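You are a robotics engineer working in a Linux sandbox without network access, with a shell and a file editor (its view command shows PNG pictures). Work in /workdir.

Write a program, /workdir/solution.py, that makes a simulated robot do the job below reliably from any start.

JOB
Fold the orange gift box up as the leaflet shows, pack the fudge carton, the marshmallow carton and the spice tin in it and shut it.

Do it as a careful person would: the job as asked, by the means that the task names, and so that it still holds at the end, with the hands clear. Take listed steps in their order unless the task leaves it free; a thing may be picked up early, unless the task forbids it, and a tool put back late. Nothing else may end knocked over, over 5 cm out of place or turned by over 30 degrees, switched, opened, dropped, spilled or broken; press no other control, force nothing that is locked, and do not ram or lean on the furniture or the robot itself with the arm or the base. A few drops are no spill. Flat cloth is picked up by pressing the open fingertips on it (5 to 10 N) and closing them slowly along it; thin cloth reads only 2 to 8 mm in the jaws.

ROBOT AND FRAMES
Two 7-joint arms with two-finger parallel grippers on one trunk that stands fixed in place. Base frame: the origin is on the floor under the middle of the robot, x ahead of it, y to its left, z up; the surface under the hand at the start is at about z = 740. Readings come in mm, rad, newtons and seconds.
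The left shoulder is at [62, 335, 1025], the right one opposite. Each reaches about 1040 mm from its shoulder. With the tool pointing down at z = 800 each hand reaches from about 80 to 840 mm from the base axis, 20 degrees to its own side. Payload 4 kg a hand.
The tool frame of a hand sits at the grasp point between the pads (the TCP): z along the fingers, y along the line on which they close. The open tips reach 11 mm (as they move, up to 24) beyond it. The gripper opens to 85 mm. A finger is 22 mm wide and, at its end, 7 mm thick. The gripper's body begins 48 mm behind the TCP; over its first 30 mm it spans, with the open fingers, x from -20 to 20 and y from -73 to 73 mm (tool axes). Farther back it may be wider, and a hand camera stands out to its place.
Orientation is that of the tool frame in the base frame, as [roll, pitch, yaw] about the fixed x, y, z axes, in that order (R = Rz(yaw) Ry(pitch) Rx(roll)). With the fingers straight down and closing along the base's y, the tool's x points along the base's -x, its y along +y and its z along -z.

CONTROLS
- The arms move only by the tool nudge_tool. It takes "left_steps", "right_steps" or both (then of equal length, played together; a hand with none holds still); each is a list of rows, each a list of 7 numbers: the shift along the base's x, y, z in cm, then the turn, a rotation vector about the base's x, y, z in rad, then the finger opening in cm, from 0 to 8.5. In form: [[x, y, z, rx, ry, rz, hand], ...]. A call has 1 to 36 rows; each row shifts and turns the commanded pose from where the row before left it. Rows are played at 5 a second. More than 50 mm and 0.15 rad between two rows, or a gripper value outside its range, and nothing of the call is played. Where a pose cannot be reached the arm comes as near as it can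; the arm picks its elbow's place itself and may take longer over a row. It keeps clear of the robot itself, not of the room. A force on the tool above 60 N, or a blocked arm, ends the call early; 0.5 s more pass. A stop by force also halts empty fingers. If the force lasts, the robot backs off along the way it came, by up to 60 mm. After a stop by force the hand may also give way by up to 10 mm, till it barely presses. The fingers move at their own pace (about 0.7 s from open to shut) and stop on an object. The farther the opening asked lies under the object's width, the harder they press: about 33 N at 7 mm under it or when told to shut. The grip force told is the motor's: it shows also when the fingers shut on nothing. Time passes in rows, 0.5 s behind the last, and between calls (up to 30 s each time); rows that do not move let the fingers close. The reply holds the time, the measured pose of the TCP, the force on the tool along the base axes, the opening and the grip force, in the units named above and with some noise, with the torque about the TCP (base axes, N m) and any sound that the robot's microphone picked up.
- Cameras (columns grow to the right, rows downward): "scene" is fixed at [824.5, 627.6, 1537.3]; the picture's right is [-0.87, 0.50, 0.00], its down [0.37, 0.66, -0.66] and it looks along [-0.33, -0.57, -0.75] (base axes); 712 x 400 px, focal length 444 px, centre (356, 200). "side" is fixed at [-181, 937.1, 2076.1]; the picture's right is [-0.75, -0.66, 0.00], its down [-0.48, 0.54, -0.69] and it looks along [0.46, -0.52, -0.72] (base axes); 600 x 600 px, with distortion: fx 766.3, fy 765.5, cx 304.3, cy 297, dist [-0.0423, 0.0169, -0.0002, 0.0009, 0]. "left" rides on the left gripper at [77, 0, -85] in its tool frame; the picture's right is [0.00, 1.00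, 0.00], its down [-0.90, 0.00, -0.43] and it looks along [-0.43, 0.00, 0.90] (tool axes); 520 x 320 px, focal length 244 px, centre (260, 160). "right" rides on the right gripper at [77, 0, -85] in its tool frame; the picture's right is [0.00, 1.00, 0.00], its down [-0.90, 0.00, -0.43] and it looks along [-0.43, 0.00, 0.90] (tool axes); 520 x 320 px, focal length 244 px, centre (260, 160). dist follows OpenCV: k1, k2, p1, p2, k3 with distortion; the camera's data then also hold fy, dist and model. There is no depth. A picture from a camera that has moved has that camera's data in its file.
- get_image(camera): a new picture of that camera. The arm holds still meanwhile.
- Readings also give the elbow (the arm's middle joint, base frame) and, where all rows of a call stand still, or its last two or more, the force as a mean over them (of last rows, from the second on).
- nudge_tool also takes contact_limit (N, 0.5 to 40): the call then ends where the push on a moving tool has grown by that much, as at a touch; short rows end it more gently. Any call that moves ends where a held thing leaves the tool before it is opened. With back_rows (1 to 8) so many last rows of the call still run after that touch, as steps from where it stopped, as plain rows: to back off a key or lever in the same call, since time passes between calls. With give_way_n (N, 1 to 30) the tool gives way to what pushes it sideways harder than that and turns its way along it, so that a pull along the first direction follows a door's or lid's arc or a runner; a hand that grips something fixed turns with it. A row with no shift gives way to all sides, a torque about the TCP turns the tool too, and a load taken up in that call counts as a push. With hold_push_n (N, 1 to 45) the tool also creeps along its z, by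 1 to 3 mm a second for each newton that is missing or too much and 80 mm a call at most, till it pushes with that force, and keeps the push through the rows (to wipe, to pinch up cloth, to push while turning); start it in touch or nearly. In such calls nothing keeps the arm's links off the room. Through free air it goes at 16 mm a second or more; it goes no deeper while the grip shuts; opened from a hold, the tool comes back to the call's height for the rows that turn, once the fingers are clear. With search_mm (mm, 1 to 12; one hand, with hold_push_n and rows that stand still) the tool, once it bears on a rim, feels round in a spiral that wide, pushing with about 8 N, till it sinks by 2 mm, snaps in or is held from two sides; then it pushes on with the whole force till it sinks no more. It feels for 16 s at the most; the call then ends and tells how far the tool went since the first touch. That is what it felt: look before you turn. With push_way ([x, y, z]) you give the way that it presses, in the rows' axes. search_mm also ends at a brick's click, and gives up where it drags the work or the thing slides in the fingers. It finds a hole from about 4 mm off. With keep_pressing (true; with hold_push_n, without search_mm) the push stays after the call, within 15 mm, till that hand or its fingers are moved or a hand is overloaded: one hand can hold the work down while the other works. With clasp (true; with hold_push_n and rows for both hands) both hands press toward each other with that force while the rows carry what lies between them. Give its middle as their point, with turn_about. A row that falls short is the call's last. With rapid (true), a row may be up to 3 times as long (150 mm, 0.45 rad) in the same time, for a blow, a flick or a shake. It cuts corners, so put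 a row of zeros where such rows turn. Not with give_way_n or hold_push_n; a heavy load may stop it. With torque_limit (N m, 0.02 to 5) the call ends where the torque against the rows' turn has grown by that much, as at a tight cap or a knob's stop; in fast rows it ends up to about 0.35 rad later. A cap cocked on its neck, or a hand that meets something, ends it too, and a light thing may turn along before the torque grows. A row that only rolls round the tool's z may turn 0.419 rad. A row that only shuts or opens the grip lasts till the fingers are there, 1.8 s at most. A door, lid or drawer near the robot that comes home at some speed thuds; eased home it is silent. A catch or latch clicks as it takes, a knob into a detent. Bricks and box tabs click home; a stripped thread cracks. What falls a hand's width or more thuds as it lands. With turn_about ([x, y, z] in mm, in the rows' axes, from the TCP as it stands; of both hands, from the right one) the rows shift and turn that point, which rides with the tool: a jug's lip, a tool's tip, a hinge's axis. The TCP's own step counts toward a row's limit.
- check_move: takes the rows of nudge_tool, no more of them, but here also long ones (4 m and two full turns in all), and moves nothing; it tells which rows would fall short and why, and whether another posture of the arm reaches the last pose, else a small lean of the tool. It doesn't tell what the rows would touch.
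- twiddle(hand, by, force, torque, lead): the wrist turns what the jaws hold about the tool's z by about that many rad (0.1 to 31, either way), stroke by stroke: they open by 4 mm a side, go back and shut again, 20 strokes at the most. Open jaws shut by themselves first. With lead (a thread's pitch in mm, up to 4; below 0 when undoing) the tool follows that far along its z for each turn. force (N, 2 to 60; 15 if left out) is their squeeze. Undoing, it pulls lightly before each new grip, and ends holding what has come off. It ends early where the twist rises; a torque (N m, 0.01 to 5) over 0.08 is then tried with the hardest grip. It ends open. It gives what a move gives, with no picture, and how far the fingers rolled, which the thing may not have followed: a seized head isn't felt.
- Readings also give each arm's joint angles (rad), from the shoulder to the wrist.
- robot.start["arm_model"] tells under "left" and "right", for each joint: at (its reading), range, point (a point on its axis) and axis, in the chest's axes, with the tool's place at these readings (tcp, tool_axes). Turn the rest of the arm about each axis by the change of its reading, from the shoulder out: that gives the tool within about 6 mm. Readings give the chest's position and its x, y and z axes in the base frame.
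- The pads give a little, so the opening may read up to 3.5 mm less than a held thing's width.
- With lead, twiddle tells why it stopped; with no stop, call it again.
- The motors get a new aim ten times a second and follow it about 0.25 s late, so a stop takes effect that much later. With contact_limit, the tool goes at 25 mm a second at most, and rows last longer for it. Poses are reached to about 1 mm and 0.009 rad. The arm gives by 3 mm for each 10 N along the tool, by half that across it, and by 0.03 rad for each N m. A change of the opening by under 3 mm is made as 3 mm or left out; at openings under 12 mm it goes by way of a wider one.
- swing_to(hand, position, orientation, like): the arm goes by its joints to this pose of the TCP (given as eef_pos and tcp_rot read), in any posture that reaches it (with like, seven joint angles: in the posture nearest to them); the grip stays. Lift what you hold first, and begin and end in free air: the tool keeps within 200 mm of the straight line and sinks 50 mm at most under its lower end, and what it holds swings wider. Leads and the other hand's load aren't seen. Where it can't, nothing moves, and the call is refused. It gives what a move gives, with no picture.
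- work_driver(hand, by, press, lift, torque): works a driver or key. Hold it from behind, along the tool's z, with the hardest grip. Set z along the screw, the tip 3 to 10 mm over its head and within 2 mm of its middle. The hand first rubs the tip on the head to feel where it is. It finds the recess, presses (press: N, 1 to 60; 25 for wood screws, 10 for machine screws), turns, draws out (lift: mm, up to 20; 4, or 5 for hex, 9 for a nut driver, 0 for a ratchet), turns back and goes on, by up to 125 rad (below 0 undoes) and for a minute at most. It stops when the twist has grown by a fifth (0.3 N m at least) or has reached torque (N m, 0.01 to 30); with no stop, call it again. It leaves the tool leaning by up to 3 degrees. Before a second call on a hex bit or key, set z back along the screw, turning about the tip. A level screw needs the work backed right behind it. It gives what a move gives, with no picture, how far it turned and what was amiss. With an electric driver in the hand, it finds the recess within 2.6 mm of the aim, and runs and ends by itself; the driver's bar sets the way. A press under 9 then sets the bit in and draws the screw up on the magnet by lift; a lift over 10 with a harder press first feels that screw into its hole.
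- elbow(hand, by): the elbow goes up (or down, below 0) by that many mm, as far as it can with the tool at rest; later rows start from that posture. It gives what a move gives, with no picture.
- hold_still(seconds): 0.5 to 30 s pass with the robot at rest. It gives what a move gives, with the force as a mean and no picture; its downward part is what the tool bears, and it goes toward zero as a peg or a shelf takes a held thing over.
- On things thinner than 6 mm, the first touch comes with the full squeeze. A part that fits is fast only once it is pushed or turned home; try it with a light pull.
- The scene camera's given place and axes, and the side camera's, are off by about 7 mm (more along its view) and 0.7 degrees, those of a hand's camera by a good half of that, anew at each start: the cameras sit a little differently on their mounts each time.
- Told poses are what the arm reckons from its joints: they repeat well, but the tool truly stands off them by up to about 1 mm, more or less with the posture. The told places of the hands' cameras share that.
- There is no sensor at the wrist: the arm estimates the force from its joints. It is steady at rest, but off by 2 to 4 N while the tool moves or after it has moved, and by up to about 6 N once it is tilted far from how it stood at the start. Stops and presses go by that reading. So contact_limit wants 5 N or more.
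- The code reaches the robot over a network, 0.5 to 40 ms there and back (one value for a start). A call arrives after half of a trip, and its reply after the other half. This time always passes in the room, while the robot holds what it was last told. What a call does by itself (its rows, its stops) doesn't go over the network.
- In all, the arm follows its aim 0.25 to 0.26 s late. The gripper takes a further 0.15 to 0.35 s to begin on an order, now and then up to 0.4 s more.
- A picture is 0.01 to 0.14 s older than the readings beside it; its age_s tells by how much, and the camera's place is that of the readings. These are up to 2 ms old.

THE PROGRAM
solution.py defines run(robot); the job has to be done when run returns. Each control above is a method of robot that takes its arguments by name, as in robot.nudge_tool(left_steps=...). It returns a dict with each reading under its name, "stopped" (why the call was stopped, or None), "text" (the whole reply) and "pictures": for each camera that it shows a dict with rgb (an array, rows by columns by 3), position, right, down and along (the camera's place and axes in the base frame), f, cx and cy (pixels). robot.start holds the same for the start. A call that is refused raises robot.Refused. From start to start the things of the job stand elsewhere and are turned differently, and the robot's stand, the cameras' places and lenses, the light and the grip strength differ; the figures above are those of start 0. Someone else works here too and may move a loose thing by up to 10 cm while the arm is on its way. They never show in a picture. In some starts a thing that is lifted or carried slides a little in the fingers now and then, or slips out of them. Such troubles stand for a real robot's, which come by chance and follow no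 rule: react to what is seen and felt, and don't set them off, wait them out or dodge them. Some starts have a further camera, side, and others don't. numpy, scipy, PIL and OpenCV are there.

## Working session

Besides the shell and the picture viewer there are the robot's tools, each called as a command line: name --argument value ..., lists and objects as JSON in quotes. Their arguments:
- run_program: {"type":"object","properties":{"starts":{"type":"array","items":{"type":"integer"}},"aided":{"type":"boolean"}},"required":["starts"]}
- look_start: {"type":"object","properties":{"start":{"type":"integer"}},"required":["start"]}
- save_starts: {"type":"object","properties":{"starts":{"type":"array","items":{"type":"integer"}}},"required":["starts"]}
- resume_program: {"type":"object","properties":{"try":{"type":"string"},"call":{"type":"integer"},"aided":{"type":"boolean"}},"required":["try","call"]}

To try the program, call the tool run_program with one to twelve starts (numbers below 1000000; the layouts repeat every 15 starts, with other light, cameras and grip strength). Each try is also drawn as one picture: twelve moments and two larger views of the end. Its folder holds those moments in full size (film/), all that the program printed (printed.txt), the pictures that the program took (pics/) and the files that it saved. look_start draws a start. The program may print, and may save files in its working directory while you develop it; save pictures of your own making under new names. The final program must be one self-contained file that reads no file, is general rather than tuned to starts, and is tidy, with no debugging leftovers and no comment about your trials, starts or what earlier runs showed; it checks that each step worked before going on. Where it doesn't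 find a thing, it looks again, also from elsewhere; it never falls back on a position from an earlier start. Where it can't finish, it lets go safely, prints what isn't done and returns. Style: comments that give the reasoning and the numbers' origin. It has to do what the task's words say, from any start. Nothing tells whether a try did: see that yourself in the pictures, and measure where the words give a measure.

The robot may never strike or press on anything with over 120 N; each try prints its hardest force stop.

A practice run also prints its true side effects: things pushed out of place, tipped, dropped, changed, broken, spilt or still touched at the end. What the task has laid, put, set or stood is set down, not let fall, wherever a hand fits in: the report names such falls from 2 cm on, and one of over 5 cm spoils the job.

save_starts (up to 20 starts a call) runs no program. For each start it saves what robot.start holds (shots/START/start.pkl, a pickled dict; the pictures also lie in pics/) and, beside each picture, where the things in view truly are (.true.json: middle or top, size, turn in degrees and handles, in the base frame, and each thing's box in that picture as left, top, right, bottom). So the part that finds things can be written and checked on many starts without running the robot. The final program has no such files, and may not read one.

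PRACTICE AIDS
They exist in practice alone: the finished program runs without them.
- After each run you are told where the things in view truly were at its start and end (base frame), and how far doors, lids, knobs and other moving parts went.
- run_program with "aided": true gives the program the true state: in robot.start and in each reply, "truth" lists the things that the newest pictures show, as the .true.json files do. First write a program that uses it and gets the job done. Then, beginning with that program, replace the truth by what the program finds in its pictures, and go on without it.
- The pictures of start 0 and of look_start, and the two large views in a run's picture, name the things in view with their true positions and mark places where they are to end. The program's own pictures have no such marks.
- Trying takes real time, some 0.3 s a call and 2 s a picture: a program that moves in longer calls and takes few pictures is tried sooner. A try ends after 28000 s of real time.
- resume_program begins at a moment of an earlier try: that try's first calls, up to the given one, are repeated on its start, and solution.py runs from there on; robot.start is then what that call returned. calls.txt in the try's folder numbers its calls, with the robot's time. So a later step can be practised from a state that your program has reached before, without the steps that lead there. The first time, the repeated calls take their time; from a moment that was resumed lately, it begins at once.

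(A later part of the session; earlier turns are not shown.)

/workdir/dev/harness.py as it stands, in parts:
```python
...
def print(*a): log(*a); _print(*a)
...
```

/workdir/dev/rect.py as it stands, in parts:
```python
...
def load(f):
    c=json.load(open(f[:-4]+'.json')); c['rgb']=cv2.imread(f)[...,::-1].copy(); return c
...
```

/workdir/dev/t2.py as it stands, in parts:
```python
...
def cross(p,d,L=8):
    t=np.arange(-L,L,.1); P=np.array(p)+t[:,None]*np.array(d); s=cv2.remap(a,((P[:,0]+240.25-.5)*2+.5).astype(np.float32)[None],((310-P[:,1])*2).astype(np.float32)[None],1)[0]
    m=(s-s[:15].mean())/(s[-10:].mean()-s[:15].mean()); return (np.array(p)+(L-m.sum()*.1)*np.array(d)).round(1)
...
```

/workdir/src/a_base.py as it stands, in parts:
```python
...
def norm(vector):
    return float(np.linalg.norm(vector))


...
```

run_program --starts '[3,7,1,12]' --aided true

```text
start 3: the program ran to its end; ended at 683 s after 349 calls; force stops 0; side effects: none; picture: runs/041_start3/film.png
truly, at the start (base frame, mm): orange gift box middle [619.0, 103.0, 741.0], turned 161.0 degrees; fudge carton middle [521.0, 378.0, 755.0], turned -32.0 degrees; orange gift box inside top [618.0, 99.0, 743.0], turned 161.0 degrees; marshmallow carton middle [601.0, 411.0, 756.0], turned -91.0 degrees; spice tin middle [722.0, -220.0, 756.0], turned 156.0 degrees; orange gift box right lid wing middle [457.0, -32.0, 741.0], turned to 0.0 degrees (shut 90.0, open 0.0); orange gift box right back ear middle [474.0, 59.0, 741.0], turned to 0.0 degrees (shut 90.0, open 0.0); orange gift box lid middle [559.0, -66.0, 741.0], turned to -0.0 degrees (shut 90.0, open 0.0); orange gift box tuck flap middle [531.0, -147.0, 741.0], turned to -0.0 degrees (shut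 90.0, open 0.0); orange gift box right front ear middle [533.0, 228.0, 741.0], turned to -0.0 degrees (shut 90.0, open 0.0); orange gift box right inner wall middle [438.0, 167.0, 741.0], turned to 0.0 degrees (shut 90.0, open 0.0); orange gift box right wall top middle [468.0, 156.0, 741.0], turned to 0.0 degrees (shut 90.0, open 0.0); orange gift box back wall middle [589.0, 17.0, 741.0], turned to -0.0 degrees (shut 90.0, open 0.0); orange gift box right outer wall middle [499.0, 145.0, 741.0], turned to 0.0 degrees (shut 90.0, open 0.0); orange gift box front wall middle [649.0, 188.0, 741.0], turned to 0.0 degrees (shut 90.0, open 0.0); orange gift box left lid wing middle [661.0, -104.0, 741.0], turned to 0.0 degrees (shut 90.0, open 0.0)
truly, at the end (base frame, mm): orange gift box middle [530.0, 1.0, 741.0], turned -94.0 degrees; fudge carton middle [538.0, 40.0, 758.0], turned 177.0 degrees; orange gift box inside top [534.0, 0.0, 743.0], turned -94.0 degrees; marshmallow carton middle [532.0, -5.0, 759.0], turned 176.0 degrees; spice tin middle [521.0, -52.0, 759.0], turned -161.0 degrees; orange gift box right wall top middle [523.0, -94.0, 800.0], turned to 88.6 degrees (shut 90.0, open 0.0); orange gift box left wall top middle [537.0, 96.0, 799.0], turned to 94.2 degrees (shut 90.0, open 0.0); orange gift box right lid wing middle [524.0, -87.0, 776.0], turned to 88.9 degrees (shut 90.0, open 0.0); orange gift box right outer wall middle [523.0, -98.0, 771.0], turned to 89.5 degrees (shut 90.0, open 0.0); orange gift box right back ear middle [557.0, -97.0, 769.0], turned to 89.6 degrees (shut 90.0, open 0.0); orange gift box right inner wall middle [524.0, -91.0, 771.0], turned to 90.7 degrees (shut 90.0, open 0.0); orange gift box left lid wing middle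 [537.0, 88.0, 776.0], turned to 87.9 degrees (shut 90.0, open 0.0); orange gift box left outer wall middle [538.0, 99.0, 771.0], turned to 89.6 degrees (shut 90.0, open 0.0); orange gift box left inner wall middle [537.0, 92.0, 770.0], turned to 86.1 degrees (shut 90.0, open 0.0); orange gift box left front ear middle [503.0, 98.0, 770.0], turned to 89.5 degrees (shut 90.0, open 0.0); orange gift box right front ear middle [489.0, -92.0, 770.0], turned to 89.5 degrees (shut 90.0, open 0.0)
truly, parts that move: orange gift box right lid wing turns from 90 (shut) to 0 (open) degrees: 0 at the start, 0 to 144.1 on the way, 88.9 at the end; orange gift box right back ear turns from 90 (shut) to 0 (open) degrees: 0 at the start, -0.6 to 150.2 on the way, 89.6 at the end; orange gift box lid turns from 90 (shut) to 0 (open) degrees: -0 at the start, -5.1 to 90.9 on the way, 90.9 at the end; orange gift box tuck flap turns from 90 (shut) to 0 (open) degrees: -0 at the start, -0.2 to 139.7 on the way, 88.6 at the end; orange gift box right front ear turns from 90 (shut) to 0 (open) degrees: -0 at the start, -0 to 156 on the way, 89.5 at the end; orange gift box right inner wall turns from 90 (shut) to 0 (open) degrees: 0 at the start, 0 to 110.5 on the way, 90.7 at the end; orange gift box right wall top turns from 90 (shut) to 0 (open) degrees: 0 at the start, 0 to 95 on the way, 88.6 at the end; orange gift box back wall turns from 90 (shut) to 0 (open) degrees: -0 at the start, -1.1 to 134.2 on the way, 91.3 at the end
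pack the fudge carton: the fudge carton is not seen where it was put
STEP 17 END #349 t=683.30 real=1163

start 7: the program ran to its end; ended at 738 s after 374 calls; force stops 0; side effects: none; picture: runs/041_start7/film.png
truly, at the start (base frame, mm): orange gift box middle [570.0, -131.0, 741.0], turned 48.0 degrees; fudge carton middle [487.0, 185.0, 755.0], turned 51.0 degrees; orange gift box inside top [567.0, -128.0, 743.0], turned 48.0 degrees; marshmallow carton middle [620.0, 148.0, 756.0], turned 151.0 degrees; spice tin middle [541.0, -448.0, 756.0], turned -135.0 degrees; orange gift box left wall top middle [462.0, -249.0, 741.0], turned to 0.0 degrees (shut 90.0, open 0.0); orange gift box left inner wall middle [441.0, -273.0, 741.0], turned to 0.0 degrees (shut 90.0, open 0.0); orange gift box left outer wall middle [484.0, -225.0, 741.0], turned to -0.0 degrees (shut 90.0, open 0.0); orange gift box left front ear middle [554.0, -281.0, 741.0], turned to -0.0 degrees (shut 90.0, open 0.0); orange gift box right lid wing middle [509.0, 71.0, 742.0], turned to 0.0 degrees (shut 90.0, open 0.0); orange gift box left back ear middle [422.0, -161.0, 741.0], turned to 0.0 degrees (shut 90.0, open 0.0); orange gift box right back ear middle [586.0, 20.0, 741.0], turned to 0.0 degrees (shut 90.0, open 0.0); orange gift box front wall middle [637.0, -192.0, 741.0], turned to 0.0 degrees (shut 90.0, open 0.0); orange gift box lid middle [437.0, -10.0, 742.0], turned to 0.0 degrees (shut 90.0, open 0.0); orange gift box tuck flap middle [374.0, 47.0, 742.0], turned to -0.0 degrees (shut 90.0, open 0.0); orange gift box back wall middle [503.0, -70.0, 741.0], turned to 0.0 degrees (shut 90.0, open 0.0)
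truly, at the end (base frame, mm): orange gift box middle [530.0, -4.0, 741.0], turned -93.0 degrees; fudge carton middle [532.0, 52.0, 758.0], turned 1.0 degrees; orange gift box inside top [534.0, -4.0, 743.0], turned -93.0 degrees; marshmallow carton middle [532.0, -1.0, 759.0], turned 0.0 degrees; spice tin middle [511.0, -60.0, 759.0], turned -88.0 degrees; orange gift box right wall top middle [525.0, -99.0, 800.0], turned to 81.9 degrees (shut 90.0, open 0.0); orange gift box left wall top middle [535.0, 91.0, 799.0], turned to 92.6 degrees (shut 90.0, open 0.0); orange gift box right lid wing middle [525.0, -90.0, 776.0], turned to 92.4 degrees (shut 90.0, open 0.0); orange gift box right outer wall middle [525.0, -102.0, 771.0], turned to 89.6 degrees (shut 90.0, open 0.0); orange gift box right inner wall middle [525.0, -95.0, 772.0], turned to 97.3 degrees (shut 90.0, open 0.0); orange gift box left lid wing middle [535.0, 84.0, 776.0], turned to 88.8 degrees (shut 90.0, open 0.0); orange gift box left outer wall middle [535.0, 95.0, 771.0], turned to 89.5 degrees (shut 90.0, open 0.0); orange gift box right back ear middle [558.0, -101.0, 769.0], turned to 89.6 degrees (shut 90.0, open 0.0); orange gift box left inner wall middle [535.0, 88.0, 771.0], turned to 86.8 degrees (shut 90.0, open 0.0); orange gift box left front ear middle [501.0, 93.0, 770.0], turned to 89.5 degrees (shut 90.0, open 0.0); orange gift box right front ear middle [490.0, -97.0, 770.0], turned to 89.5 degrees (shut 90.0, open 0.0)
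truly, parts that move: orange gift box left wall top turns from 90 (shut) to 0 (open) degrees: 0 at the start, 0 to 99.1 on the way, 92.6 at the end; orange gift box left inner wall turns from 90 (shut) to 0 (open) degrees: 0 at the start, 0 to 109.9 on the way, 86.8 at the end; orange gift box left outer wall turns from 90 (shut) to 0 (open) degrees: -0 at the start, -0 to 92.9 on the way, 89.5 at the end; orange gift box left front ear turns from 90 (shut) to 0 (open) degrees: -0 at the start, -0 to 162.5 on the way, 89.5 at the end; orange gift box right lid wing turns from 90 (shut) to 0 (open) degrees: 0 at the start, 0 to 162.4 on the way, 92.4 at the end; orange gift box left back ear turns from 90 (shut) to 0 (open) degrees: 0 at the start, -0.4 to 140.9 on the way, 89.6 at the end; orange gift box right back ear turns from 90 (shut) to 0 (open) degrees: 0 at the start, -1 to 147.8 on the way, 89.6 at the end; orange gift box front wall turns from 90 (shut) to 0 (open) degrees: 0 at the start, 0 to 133.7 on the way, 89.2 at the end
pack the fudge carton: the fudge carton is not seen where it was put
STEP 17 END #374 t=737.90 real=1300

start 1: the program ran to its end; ended at 377 s after 208 calls; force stops 0; side effects: gift box is still touched; pressed on partition with the arm or base; picture: runs/041_start1/film.png
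truly, at the start (base frame, mm): orange gift box middle [558.0, -45.0, 741.0], turned -115.0 degrees; fudge carton middle [764.0, 424.0, 755.0], turned -64.0 degrees; orange gift box inside top [561.0, -47.0, 743.0], turned -115.0 degrees; marshmallow carton middle [472.0, 183.0, 756.0], turned 15.0 degrees; spice tin middle [624.0, -372.0, 756.0], turned -35.0 degrees; orange gift box right wall top middle [491.0, -191.0, 741.0], turned to 0.0 degrees (shut 90.0, open 0.0); orange gift box right outer wall middle [504.0, -161.0, 741.0], turned to 0.0 degrees (shut 90.0, open 0.0); orange gift box right inner wall middle [478.0, -220.0, 741.0], turned to 0.0 degrees (shut 90.0, open 0.0); orange gift box right back ear middle [588.0, -194.0, 741.0], turned to 0.0 degrees (shut 90.0, open 0.0); orange gift box right front ear middle [426.0, -119.0, 741.0], turned to -0.0 degrees (shut 90.0, open 0.0); orange gift box back wall middle [640.0, -83.0, 741.0], turned to -0.0 degrees (shut 90.0, open 0.0); orange gift box right lid wing middle [677.0, -219.0, 741.0], turned to 0.0 degrees (shut 90.0, open 0.0); orange gift box front wall middle [476.0, -8.0, 741.0], turned to 0.0 degrees (shut 90.0, open 0.0); orange gift box lid middle [721.0, -120.0, 741.0], turned to -0.0 degrees (shut 90.0, open 0.0); orange gift box left front ear middle [527.0, 103.0, 741.0], turned to -0.0 degrees (shut 90.0, open 0.0); orange gift box left outer wall middle [611.0, 71.0, 741.0], turned to 0.0 degrees (shut 90.0, open 0.0)
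truly, at the end (base frame, mm): orange gift box middle [411.0, 3.0, 741.0], turned -90.0 degrees; fudge carton middle [728.0, 425.0, 755.0], turned -64.0 degrees; orange gift box inside top [415.0, 3.0, 743.0], turned -90.0 degrees; marshmallow carton middle [469.0, 350.0, 756.0], turned 15.0 degrees; spice tin middle [629.0, -400.0, 756.0], turned -35.0 degrees; orange gift box back wall middle [482.0, 3.0, 769.0], turned to 71.6 degrees (shut 90.0, open 0.0); orange gift box front wall middle [339.0, 4.0, 768.0], turned to 66.9 degrees (shut 90.0, open 0.0); orange gift box left front ear middle [364.0, 98.0, 778.0], turned to 92.1 degrees (shut 90.0, open 0.0); orange gift box left back ear middle [456.0, 101.0, 776.0], turned to 83.0 degrees (shut 90.0, open 0.0); orange gift box left outer wall middle [412.0, 122.0, 763.0], turned to 46.1 degrees (shut 90.0, open 0.0); orange gift box left wall top middle [412.0, 144.0, 786.0], turned to 1.2 degrees (shut 90.0, open 0.0); orange gift box lid middle [502.0, 3.0, 855.0], turned to 7.6 degrees (shut 90.0, open 0.0); orange gift box right front ear middle [364.0, -91.0, 778.0], turned to 90.6 degrees (shut 90.0, open 0.0); orange gift box right back ear middle [455.0, -93.0, 776.0], turned to 87.0 degrees (shut 90.0, open 0.0); orange gift box left inner wall middle [412.0, 165.0, 810.0], turned to 1.3 degrees (shut 90.0, open 0.0); orange gift box left lid wing middle [503.0, 111.0, 857.0], turned to 0.3 degrees (shut 90.0, open 0.0)
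truly, parts that move: orange gift box right wall top turns from 90 (shut) to 0 (open) degrees: 0 at the start, 0 to 0 on the way, 0 at the end; orange gift box right outer wall turns from 90 (shut) to 0 (open) degrees: 0 at the start, 0 to 0.1 on the way, 0.1 at the end; orange gift box right inner wall turns from 90 (shut) to 0 (open) degrees: 0 at the start, 0 to 0 on the way, -0 at the end; orange gift box right back ear turns from 90 (shut) to 0 (open) degrees: 0 at the start, -0.4 to 153.4 on the way, 87 at the end; orange gift box right front ear turns from 90 (shut) to 0 (open) degrees: -0 at the start, -0 to 159 on the way, 90.6 at the end; orange gift box back wall turns from 90 (shut) to 0 (open) degrees: -0 at the start, -0.7 to 134 on the way, 71.6 at the end; orange gift box right lid wing turns from 90 (shut) to 0 (open) degrees: 0 at the start, 0 to 49.9 on the way, 25.5 at the end; orange gift box front wall turns from 90 (shut) to 0 (open) degrees: 0 at the start, 0 to 129.9 on the way, 66.9 at the end
raise the right outer wall: stopped in row 6 (right hand): the arm was blocked (upper arm on something outside); the commanded pose is now the measured one
while letting go: stopped in row 2 (right hand): the arm was blocked (upper arm on something outside); the commanded pose is now the measured one
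raise the right outer wall: not done yet
raise the right outer wall: stopped in row 7 (right hand): the arm was blocked (upper arm on something outside); the commanded pose is now the measured one
while letting go: stopped in row 2 (right hand): the arm was blocked (upper arm on something outside); the commanded pose is now the measured one
while letting go: stopped in row 2 (right hand): the arm was blocked (upper arm on something outside); the commanded pose is now the measured one
raise the right outer wall: not done yet
raise the right outer wall: stopped in row 6 (right hand): the arm was blocked (upper arm on something outside); the commanded pose is now the measured one
STOPPED dev: enough

start 12: the program ran to its end; ended at 691 s after 370 calls; force stops 0; side effects: spice tin was let fall 4 cm into its place; picture: runs/041_start12/film.png
truly, at the start (base frame, mm): orange gift box middle [599.0, -17.0, 741.0], turned -165.0 degrees; fudge carton middle [688.0, 300.0, 755.0], turned 166.0 degrees; orange gift box inside top [600.0, -21.0, 743.0], turned -165.0 degrees; marshmallow carton middle [652.0, 200.0, 756.0], turned -10.0 degrees; spice tin middle [595.0, -392.0, 756.0], turned 50.0 degrees; orange gift box right lid wing middle [540.0, -220.0, 741.0], turned to 0.0 degrees (shut 90.0, open 0.0); orange gift box right back ear middle [503.0, -135.0, 741.0], turned to 0.0 degrees (shut 90.0, open 0.0); orange gift box lid middle [645.0, -191.0, 741.0], turned to -0.0 degrees (shut 90.0, open 0.0); orange gift box back wall middle [622.0, -105.0, 741.0], turned to -0.0 degrees (shut 90.0, open 0.0); orange gift box right outer wall middle [475.0, -50.0, 741.0], turned to -0.0 degrees (shut 90.0, open 0.0); orange gift box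 right wall top middle [444.0, -59.0, 741.0], turned to -0.0 degrees (shut 90.0, open 0.0); orange gift box right inner wall middle [413.0, -67.0, 741.0], turned to -0.0 degrees (shut 90.0, open 0.0); orange gift box tuck flap middle [667.0, -273.0, 741.0], turned to -0.0 degrees (shut 90.0, open 0.0); orange gift box front wall middle [575.0, 70.0, 741.0], turned to 0.0 degrees (shut 90.0, open 0.0); orange gift box right front ear middle [457.0, 37.0, 741.0], turned to -0.0 degrees (shut 90.0, open 0.0); orange gift box left lid wing middle [750.0, -164.0, 741.0], turned to 0.0 degrees (shut 90.0, open 0.0)
truly, at the end (base frame, mm): orange gift box middle [536.0, -6.0, 741.0], turned -94.0 degrees; fudge carton middle [539.0, 56.0, 758.0], turned 1.0 degrees; orange gift box inside top [540.0, -6.0, 743.0], turned -94.0 degrees; marshmallow carton middle [538.0, 8.0, 759.0], turned -179.0 degrees; spice tin middle [525.0, -63.0, 767.0], turned 169.0 degrees; orange gift box right wall top middle [530.0, -101.0, 799.0], turned to 91.5 degrees (shut 90.0, open 0.0); orange gift box left wall top middle [542.0, 89.0, 799.0], turned to 92.3 degrees (shut 90.0, open 0.0); orange gift box right lid wing middle [530.0, -92.0, 776.0], turned to 91.6 degrees (shut 90.0, open 0.0); orange gift box right outer wall middle [529.0, -104.0, 771.0], turned to 89.5 degrees (shut 90.0, open 0.0); orange gift box left lid wing middle [541.0, 81.0, 776.0], turned to 88.9 degrees (shut 90.0, open 0.0); orange gift box left outer wall middle [542.0, 92.0, 771.0], turned to 89.5 degrees (shut 90.0, open 0.0); orange gift box right inner wall middle [530.0, -97.0, 771.0], turned to 87.8 degrees (shut 90.0, open 0.0); orange gift box right back ear middle [563.0, -103.0, 769.0], turned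 to 89.6 degrees (shut 90.0, open 0.0); orange gift box left inner wall middle [542.0, 85.0, 771.0], turned to 87.0 degrees (shut 90.0, open 0.0); orange gift box left front ear middle [507.0, 91.0, 770.0], turned to 89.5 degrees (shut 90.0, open 0.0); orange gift box left back ear middle [575.0, 87.0, 769.0], turned to 89.6 degrees (shut 90.0, open 0.0)
truly, parts that move: orange gift box right lid wing turns from 90 (shut) to 0 (open) degrees: 0 at the start, 0 to 161.2 on the way, 91.6 at the end; orange gift box right back ear turns from 90 (shut) to 0 (open) degrees: 0 at the start, -0.8 to 148.9 on the way, 89.6 at the end; orange gift box lid turns from 90 (shut) to 0 (open) degrees: -0 at the start, -0.2 to 91 on the way, 91 at the end; orange gift box back wall turns from 90 (shut) to 0 (open) degrees: -0 at the start, -0.8 to 133.6 on the way, 90 at the end; orange gift box right outer wall turns from 90 (shut) to 0 (open) degrees: -0 at the start, -0.1 to 92.6 on the way, 89.5 at the end; orange gift box right wall top turns from 90 (shut) to 0 (open) degrees: -0 at the start, -0 to 95 on the way, 91.5 at the end; orange gift box right inner wall turns from 90 (shut) to 0 (open) degrees: -0 at the start, -0 to 110.9 on the way, 87.8 at the end; orange gift box tuck flap turns from 90 (shut) to 0 (open) degrees: -0 at the start, -0.1 to 118.5 on the way, 88.6 at the end
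pack the fudge carton: the fudge carton is not seen where it was put
pack the spice tin: the spice tin met something on its way into the box
pack the spice tin: not done yet
pack the spice tin: there is no way to grip the spice tin
STEP 17 END #370 t=690.90 real=1187
```

View /workdir/runs/041_start1/film.png

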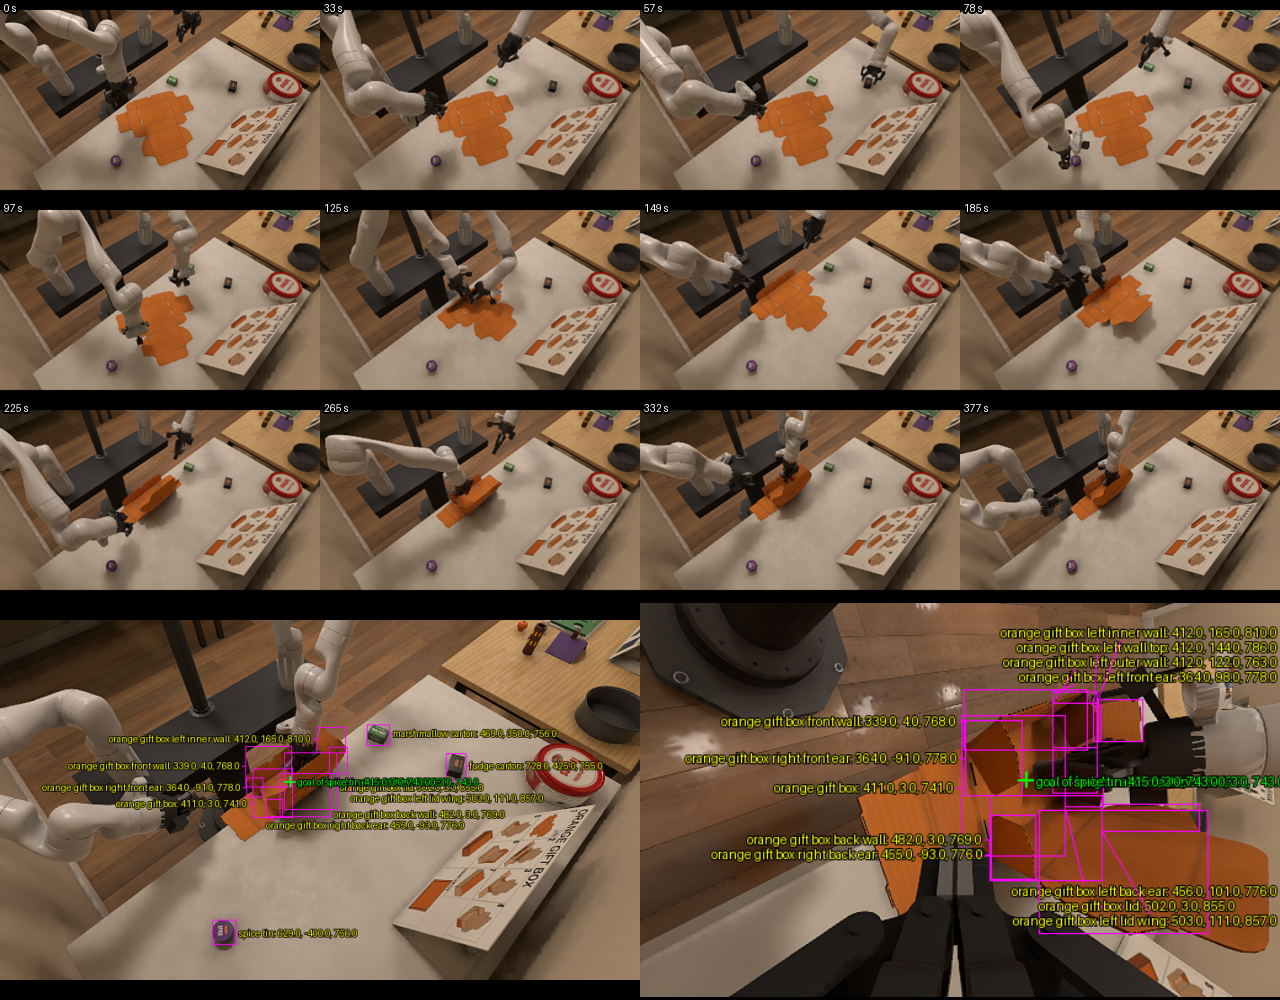

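```bash
cd /workdir; cat > dev/jl.py <<'EOF'
import json,sys,numpy as np
np.set_printoptions(precision=1,suppress=True,linewidth=200)
J=json.load(open(f'/workdir/runs/{sys.argv[1]}/joints.json')); a,b=int(sys.argv[2]),int(sys.argv[3]); hs=sys.argv[4].split(',') if len(sys.argv)>4 else ['1','-1']
def sw(j,h):
    from scipy.spatial.transform import Rotation as R
    s=int(h); S=np.array([62,-335*s,1025]); W=np.array(j['p'][h])-310*R.from_euler('xyz',j['r'][h]).as_matrix()[:,2]; ax=(W-S)/np.linalg.norm(W-S)
    up=np.array([0,0,1.])-ax*ax[2]; up/=np.linalg.norm(up); e=np.array(j['el'][h])-S
    return round(s*np.degrees(np.arctan2(e@np.cross(ax,up),e@up)))
last={}
for j in J:
    if a<=j['n']<=b:
        o=''
        for h in hs:
            if h in last and np.abs(np.array(j['q'][h])-last[h]).max()<.15: continue
            last[h]=np.array(j['q'][h]); o+=f" {'R' if h=='1' else 'L'} {np.array(j['q'][h])} sw{sw(j,h)} el{np.round(j['el'][h]).astype(int)}"
        if o: print(j['n'],j['fn'],j['control'][:5],o)
EOF
python dev/jl.py 041_start1 1 210 1
```

```text
1 survey swing  R [-0.3  0.3 -0.7  1.4  0.2  1.5  2.8] sw15 el[ 180 -375 1426]
6 overview nudge  R [ 0.3  0.6  0.   1.2 -0.   1.4 -0.3] sw0 el[ 275 -267 1381]
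9 overview nudge  R [ 0.5  0.5  0.4  1.3 -0.2  1.4 -1.7] sw-11 el[ 242 -240 1393]
12 search nudge  R [-0.   0.5  0.2  1.5 -0.7  1.4 -1.1] sw-6 el[ 275 -341 1386]
13 overview nudge  R [-0.1  0.6 -0.3  1.   0.1  1.5  1.5] sw11 el[ 287 -367 1377]
16 take nudge  R [-0.4  0.6 -0.5  1.4 -0.4  1.2  1.7] sw17 el[ 266 -433 1377]
36 take nudge  R [-0.1  0.7  0.   1.3 -0.   1.1  0.9] sw1 el[ 344 -356 1334]
38 take nudge  R [-0.1  0.8  0.   1.4 -0.   0.9  0.9] sw1 el[ 370 -359 1308]
45 park nudge  R [-0.1  0.8 -0.   1.3  0.   1.1  0.9] sw2 el[ 346 -374 1330]
46 settle nudge  R [-0.3  0.6 -0.3  1.4 -0.5  1.2  1.1] sw11 el[ 265 -410 1383]
49 slide_blank nudge  R [ 0.3  0.8  0.2  1.3 -0.2  1.  -0.5] sw-9 el[ 351 -240 1315]
54 slide_blank nudge  R [ 0.4  0.9  0.1  1.3 -0.1  0.9 -0.3] sw-6 el[ 371 -189 1271]
56 settle nudge  R [-0.2  0.4 -0.1  1.7 -0.6  1.1  0.3] sw4 el[ 205 -362 1419]
59 poise nudge  R [-0.4  0.4 -0.4  1.7 -0.5  1.1  1.8] sw11 el[ 206 -394 1414]
62 front_wall nudge  R [ 1.1  0.8 -0.   2.3  1.9  0.6 -1.4] sw2 el[ 193  -70 1328]
63 front_wall nudge  R [ 1.   0.7  0.1  2.1  1.6  0.4 -0.9] sw-4 el[ 211 -118 1355]
65 front_wall nudge  R [-0.8  0.7 -1.3  1.7  0.1  1.   1.2] sw47 el[ 234 -542 1344]
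78 settle nudge  R [-1.   0.6 -1.4  1.9  0.1  0.9  1.2] sw44 el[ 179 -547 1366]
84 lift_back nudge  R [-0.7  1.6 -1.2  1.4  0.2  0.9  1.7] sw72 el[ 362 -623 1023]
88 lift_back nudge  R [-0.7  1.6 -1.3  1.5  0.1  1.   1.7] sw79 el[ 370 -615 1035]
90 lift_back nudge  R [-0.7  0.9 -0.9  1.6  0.1  1.   0.7] sw41 el[ 302 -541 1298]
93 settle nudge  R [-1.   0.5 -1.2  1.9 -0.2  0.9  0.7] sw31 el[ 159 -494 1400]
97 settle nudge  R [-1.   0.6 -1.5  1.9  0.1  0.9  1.2] sw45 el[ 179 -549 1364]
104 settle nudge  R [-0.9  0.7 -1.3  1.7  0.1  1.   1.2] sw47 el[ 230 -546 1343]
107 poise nudge  R [-0.4  0.4 -0.5  1.8 -0.5  1.1 -1.3] sw12 el[ 199 -401 1416]
111 back_wall nudge  R [-0.1  1.2 -0.3  1.  -0.4  1.4 -1.7] sw19 el[ 453 -386 1163]
115 back_wall nudge  R [-0.7  1.4 -1.   2.4 -0.  -0.8 -0.7] sw60 el[ 376 -596 1103]
117 back_wall nudge  R [-0.2  1.  -0.4  1.5 -0.5  0.9 -1.3] sw18 el[ 399 -406 1263]
119 back_wall nudge  R [-0.3  0.8 -0.3  1.3 -0.4  1.3 -1.4] sw16 el[ 351 -437 1310]
120 settle nudge  R [-0.4  0.4 -0.4  1.8 -0.5  1.1 -1.3] sw11 el[ 200 -395 1416]
123 poise nudge  R [-0.9  0.9 -1.5  1.7  0.4  1.   2. ] sw62 el[ 256 -588 1294]
127 ears nudge  R [-0.5  1.2 -1.1  2.1  1.   0.3  2. ] sw54 el[ 387 -528 1201]
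129 ears nudge  R [-0.9  1.3 -1.3  2.   0.9  0.6  2.4] sw68 el[ 306 -652 1138]
130 ears nudge  R [-0.5  1.3 -1.2  1.8  0.9  0.6  2.2] sw65 el[ 403 -544 1140]
132 ears nudge  R [-0.8  1.3 -1.3  1.9  0.9  0.7  2.4] sw70 el[ 323 -643 1125]
133 ears nudge  R [-1.   1.2 -1.5  1.9  0.7  0.9  2.4] sw73 el[ 276 -656 1181]
135 settle nudge  R [-0.9  0.9 -1.5  1.7  0.4  1.   2. ] sw61 el[ 253 -588 1296]
138 poise nudge  R [-0.1  0.9 -1.1  1.7  0.8  0.8  1.9] sw48 el[ 391 -382 1280]
141 hold_floor nudge  R [-0.1  1.  -1.   1.8  1.   0.7  1.8] sw46 el[ 419 -366 1242]
149 lift_off nudge  R [-0.1  0.9 -1.1  1.7  0.8  0.9  1.9] sw48 el[ 384 -386 1287]
150 settle nudge  R [-0.9  0.9 -1.5  1.7  0.4  1.   2. ] sw61 el[ 254 -585 1298]
154 settle nudge  R [-0.8  0.7 -1.2  1.7  0.1  1.   1.3] sw43 el[ 228 -531 1354]
161 settle nudge  R [-1.   0.6 -1.4  1.9  0.   0.9  1.3] sw41 el[ 174 -535 1374]
164 poise nudge  R [-0.1  0.8 -1.1  1.9  0.8  0.7  1.7] sw43 el[ 364 -372 1312]
167 hold_floor nudge  R [-0.   0.9 -0.9  2.   1.   0.5  1.6] sw38 el[ 393 -338 1283]
171 lift_off nudge  R [-0.1  0.8 -1.1  1.9  0.8  0.8  1.8] sw43 el[ 354 -379 1322]
172 settle nudge  R [-1.   0.8 -1.6  1.9  0.4  1.   2. ] sw60 el[ 209 -598 1313]
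179 outer_wall nudge  R [-1.1  1.2 -1.5  2.   0.5  1.   2.3] sw74 el[ 213 -687 1188]
186 settle nudge  R [-1.   0.8 -1.6  1.9  0.3  0.9  2. ] sw57 el[ 207 -590 1321]
187 settle swing  R [-0.8  0.3 -0.9  1.9 -0.4  1.   2.8] sw19 el[ 151 -435 1422]
194 outer_wall nudge  R [-1.1  1.1 -1.1  2.   0.2  0.9  3. ] sw56 el[ 208 -680 1206]
201 settle nudge  R [-1.   0.6 -1.4  1.9  0.   0.9  2.3] sw41 el[ 174 -535 1374]
208 outer_wall nudge  R [-1.2  1.1 -1.3  2.   0.3  0.9  2.8] sw60 el[ 204 -677 1215]
```

```bash
cd /workdir; python - <<'EOF'
import cv2,numpy as np,glob,json,os
names=set(); tiles=[]
for s in range(15):
    for f in glob.glob(f'shots/{s}/pics/*.true.json'):
        d=json.load(open(f)); names|={x['name'] for x in (d['things'] if isinstance(d,dict) else d) if 'gift' not in x['name']}
    f=glob.glob(f'shots/{s}/pics/*scene.png')[0]; im=cv2.imread(f); c=json.load(open(f[:-4]+'.json'))
    A=np.column_stack([c[k] for k in ('right','down','along')])
    def P(p):
        q=(np.array(p,float)-c['position'])@A; return (int(c['cx']+c['f']*q[0]/q[2]),int(c['cy']+c['f']*q[1]/q[2])) if q[2]>50 else None
    for y in (-735,735):
        pts=[p for p in (P((x,y,0)) for x in range(-600,1500,50)) if p]
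        for a,b in zip(pts,pts[1:]): cv2.line(im,a,b,(0,255,0) if y<0 else (0,0,255),2)
    im=cv2.resize(im,(500,281),interpolation=cv2.INTER_AREA); cv2.putText(im,str(s)+(' side' if glob.glob(f'shots/{s}/pics/*side.png') else ''),(5,25),0,.8,(0,255,255),2); tiles.append(im)
print(names)
cv2.imwrite('pics/all.png',np.vstack([np.hstack(tiles[i:i+3]) for i in range(0,15,3)]))
EOF
```

```text
{'spice tin', 'marshmallow carton', 'fudge carton'}
```

View /workdir/pics/all.png

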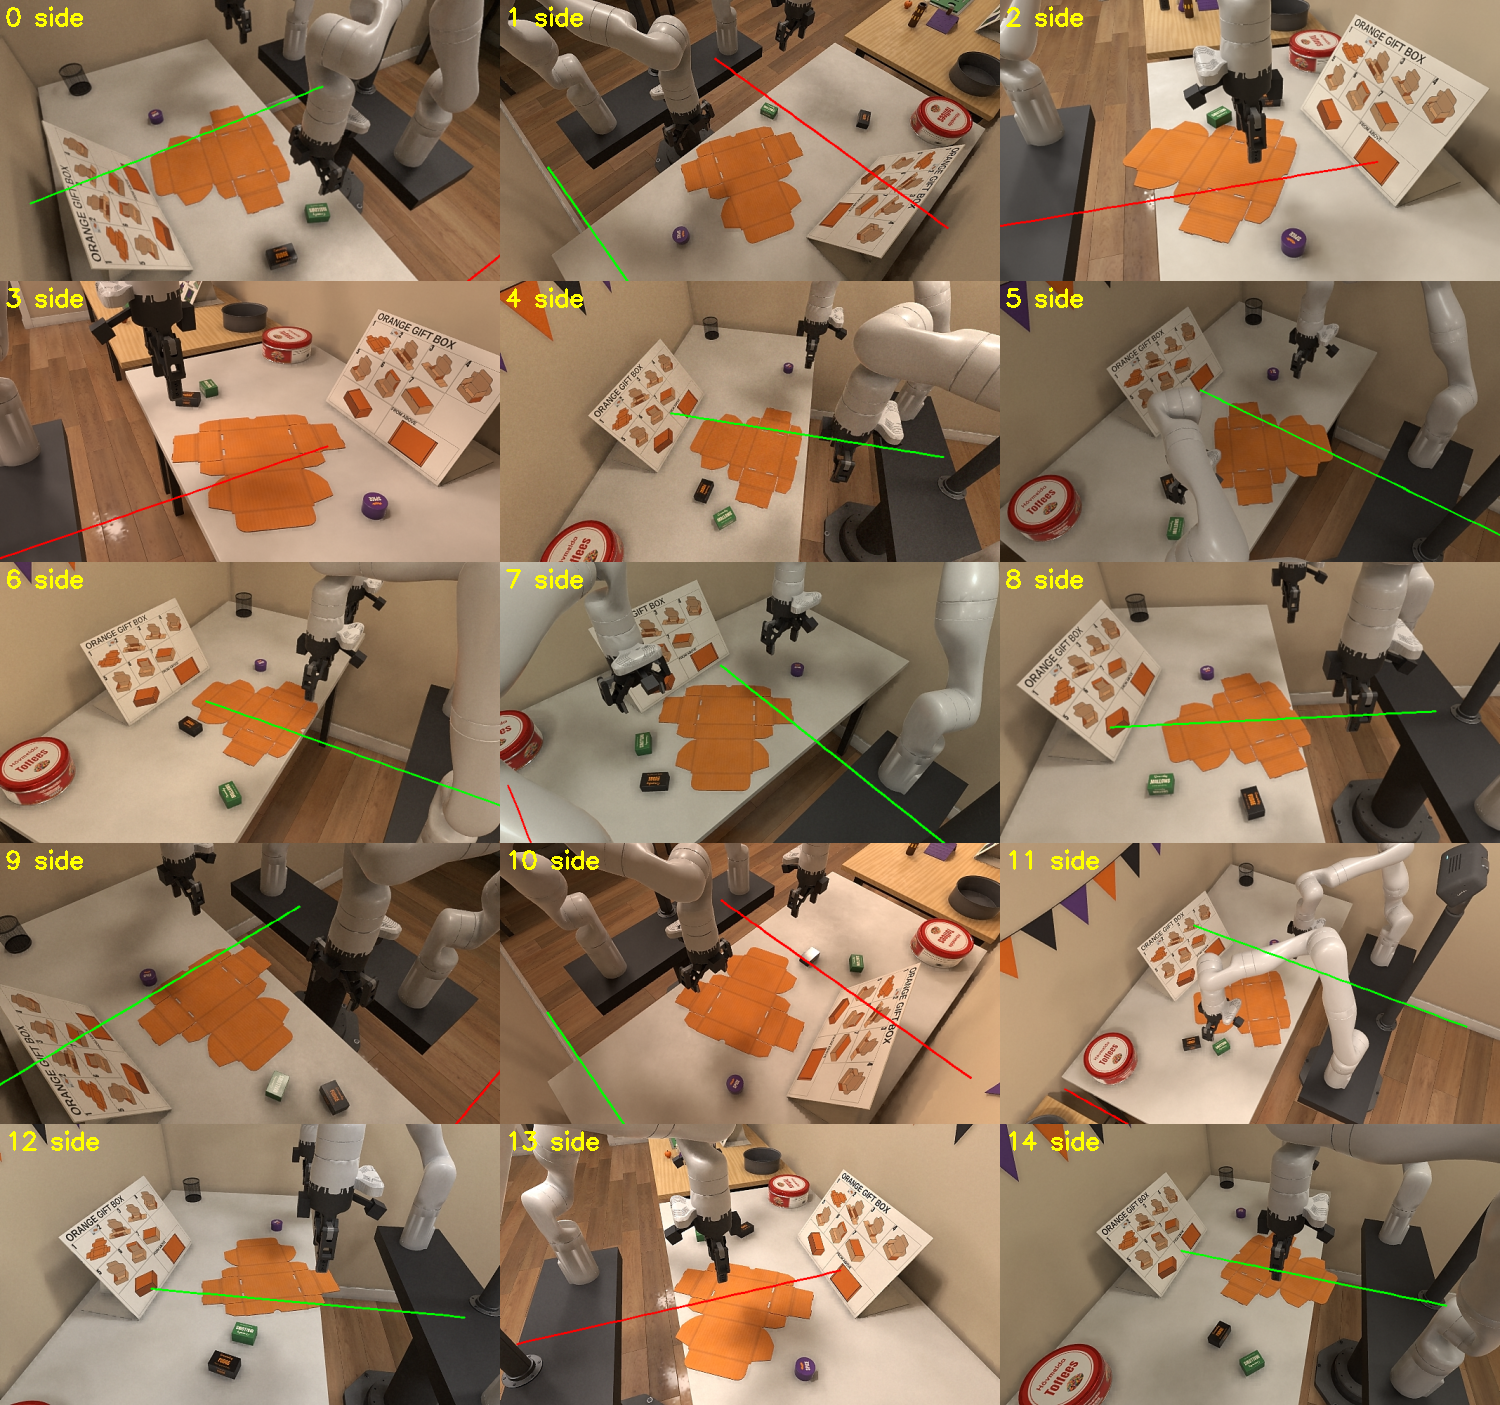

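```bash
cd /workdir; python - <<'EOF'
import cv2,numpy as np,glob,json,os
np.set_printoptions(precision=0,suppress=True)
XE=[340,391,342,390,437,392,482,280,489,339,290,295,437,320,335]
for s in range(15):
    out=[]
    for cam in ('scene','side'):
        f=glob.glob(f'shots/{s}/pics/*{cam}.png')[0]; im=cv2.imread(f).astype(float); c=json.load(open(f[:-4]+'.json'))
        A=np.column_stack([c[k] for k in ('right','down','along')]); b,g,r=im.transpose(2,0,1)
        m=((r>2.6*g)&(r>2.6*b)&(g<1.35*b)&(r>50)).astype(np.uint8); ys,xs=np.nonzero(m)
        if len(xs)<30: out.append(None); continue
        d=np.c_[(xs-c['cx'])/c['f'],(ys-c['cy'])/c['f'],np.ones(len(xs))]@A.T; P=c['position']+d*((800-c['position'][2])/d[:,2:])
        P=P[(abs(P[:,0]-XE[s]-520)<170)&(P[:,1]>350)&(P[:,1]<1000)]
        out.append(None if len(P)<30 else ((np.percentile(P,2,0)+np.percentile(P,98,0))/2-[XE[s],0,0])[:2])
    print(s,out)
EOF
python - <<'EOF'
import json,glob
for r in sorted(glob.glob('/workdir/runs/041*')):
    J=json.load(open(r+'/joints.json')); o={}
    for j in J:
        for h in ('1','-1'):
            y=abs(j['el'][h][1])
            if y>595: k=(j['fn'],h); o[k]=max(o.get(k,0),round(y))
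    print(r[-11:],o)
EOF
cat runs/041_start1/log.txt | sed -n '/STEP 7/,$p' | cut -c1-170 | head; grep -c swing runs/041_start*/calls.txt
```

```text
0 [None, array([491., 640.])]
1 [array([606., 578.]), array([516., 572.])]
2 [array([562., 550.]), None]
3 [array([558., 514.]), array([538., 581.])]
4 [array([582., 415.]), array([505., 437.])]
5 [array([528., 518.]), array([571., 508.])]
6 [array([534., 572.]), array([568., 506.])]
7 [array([556., 423.]), array([567., 452.])]
8 [None, array([525., 531.])]
9 [None, array([564., 519.])]
10 [array([596., 582.]), array([580., 528.])]
11 [array([595., 641.]), array([516., 571.])]
12 [None, array([517., 580.])]
13 [array([583., 575.]), None]
14 [array([571., 582.]), array([553., 578.])]
/041_start1 {('lift_back', '1'): 623, ('back_wall', '1'): 596, ('ears', '1'): 656, ('lift_off', '1'): 656, ('ears', '-1'): 623, ('lift_off', '-1'): 646, ('outer_wall', '-1'): 668, ('settle', '1'): 598, ('poise', '1'): 598, ('hold_floor', '1'): 598, ('outer_wall', '1'): 687, ('try_to', '1'): 687}
041_start12 {('back_wall', '1'): 625, ('ears', '1'): 622, ('lift_off', '1'): 633, ('ears', '-1'): 616, ('lift_off', '-1'): 628, ('outer_wall', '-1'): 649, ('outer_wall', '1'): 656, ('inner_wall', '1'): 653, ('inner_wall', '-1'): 655, ('tuck', '-1'): 609, ('unpinch', '-1'): 608, ('wing', '1'): 688, ('unpinch', '1'): 688, ('poise', '-1'): 632, ('settle', '-1'): 632, ('shut', '-1'): 664}
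/041_start3 {('lift_back', '1'): 625, ('ears', '1'): 658, ('lift_off', '1'): 658, ('ears', '-1'): 637, ('lift_off', '-1'): 646, ('outer_wall', '-1'): 669, ('settle', '1'): 604, ('poise', '1'): 602, ('hold_floor', '1'): 602, ('outer_wall', '1'): 671, ('shift', '1'): 605, ('inner_wall', '1'): 652, ('inner_wall', '-1'): 662, ('tuck', '-1'): 634, ('unpinch', '-1'): 634, ('wing', '-1'): 606, ('wing', '1'): 676, ('unpinch', '1'): 675, ('poise', '-1'): 651, ('settle', '-1'): 651, ('shut', '-1'): 681}
/041_start7 {('back_wall', '1'): 636, ('ears', '1'): 619, ('lift_off', '1'): 671, ('ears', '-1'): 621, ('lift_off', '-1'): 668, ('outer_wall', '-1'): 686, ('outer_wall', '1'): 687, ('settle', '1'): 599, ('settle', '-1'): 638, ('shift', '1'): 599, ('inner_wall', '1'): 651, ('inner_wall', '-1'): 663, ('tuck', '-1'): 611, ('unpinch', '-1'): 611, ('wing', '1'): 685, ('unpinch', '1'): 684, ('poise', '-1'): 638, ('shut', '-1'): 671}
STEP 7 raise the right outer wall #174 t=328.70 real=593
  #177 look q0.96 at [408.1  -1.1 -90.2] err[-0.9 -0.1 -0.2] fr69/67 ba72/72 li8/8 Rfe93/91 Rbe88 Rw24 Lfe97/92 Lbe88/83 Lo50/48
  #179 outer_wall:1158 TEXT ['the right upper arm leant on something, up to 135 N', 'hardest press of base, trunk or arm so far: 131 N', 'stopped in row 6 (right hand): t
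raise the right outer wall: stopped in row 6 (right hand): the arm was blocked (upper arm on something outside); the commanded pose is now the measured one
  #180 try_to:1330 TEXT ['the right upper arm leant on something, up to 13 N', 'hardest press of base, trunk or arm so far: 131 N']
  #181 try_to:1330 TEXT ['the right upper arm leant on something, up to 71 N', 'hardest press of base, trunk or arm so far: 131 N', 'stopped in row 2 (right hand): the ar
while letting go: stopped in row 2 (right hand): the arm was blocked (upper arm on something outside); the commanded pose is now the measured one
  #182 try_to:1330 TEXT ['the right upper arm leant on something, up to 21 N', 'hardest press of base, trunk or arm so far: 131 N']
  #183 try_to:1330 TEXT ['hardest press of base, trunk or arm so far: 131 N']
  #184 try_to:1330 TEXT ['hardest press of base, trunk or arm so far: 131 N']
runs/041_start1/calls.txt:3
runs/041_start12/calls.txt:5
runs/041_start3/calls.txt:5
runs/041_start7/calls.txt:11
```

```bash
cd /workdir; python - <<'EOF'
import cv2,numpy as np,glob,json
tiles=[]
for s in range(15):
    row=[]
    for cam in ('scene','side'):
        f=glob.glob(f'shots/{s}/pics/*{cam}.png')[0]; im=cv2.imread(f); c=json.load(open(f[:-4]+'.json'))
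        A=np.column_stack([c[k] for k in ('right','down','along')])
        Y,X=np.meshgrid(np.arange(-500,-1100,-4.),np.arange(1100,100,-4.)); q=(np.stack([X,Y,0*X+740],-1)-c['position'])@A
        x,y=q[...,0]/q[...,2],q[...,1]/q[...,2]; k=c.get('dist') or [0]*5; r=x*x+y*y; g=1+k[0]*r+k[1]*r*r
        t=cv2.remap(im,(c['cx']+c['f']*x*g).astype(np.float32),(c['cy']+c.get('fy',c['f'])*y*g).astype(np.float32),cv2.INTER_LINEAR)
        for yy in range(600,1100,100): t[::6,(yy-500)//4]=(0,255,0) if yy!=700 else (0,0,255)
        cv2.putText(t,str(s),(5,20),0,.6,(0,255,255),2); row.append(t)
    tiles.append(np.hstack(row))
cv2.imwrite('pics/all.png',np.vstack([np.hstack(tiles[i:i+5]) for i in range(0,15,5)]))
EOF
```

```text
(no output)
```

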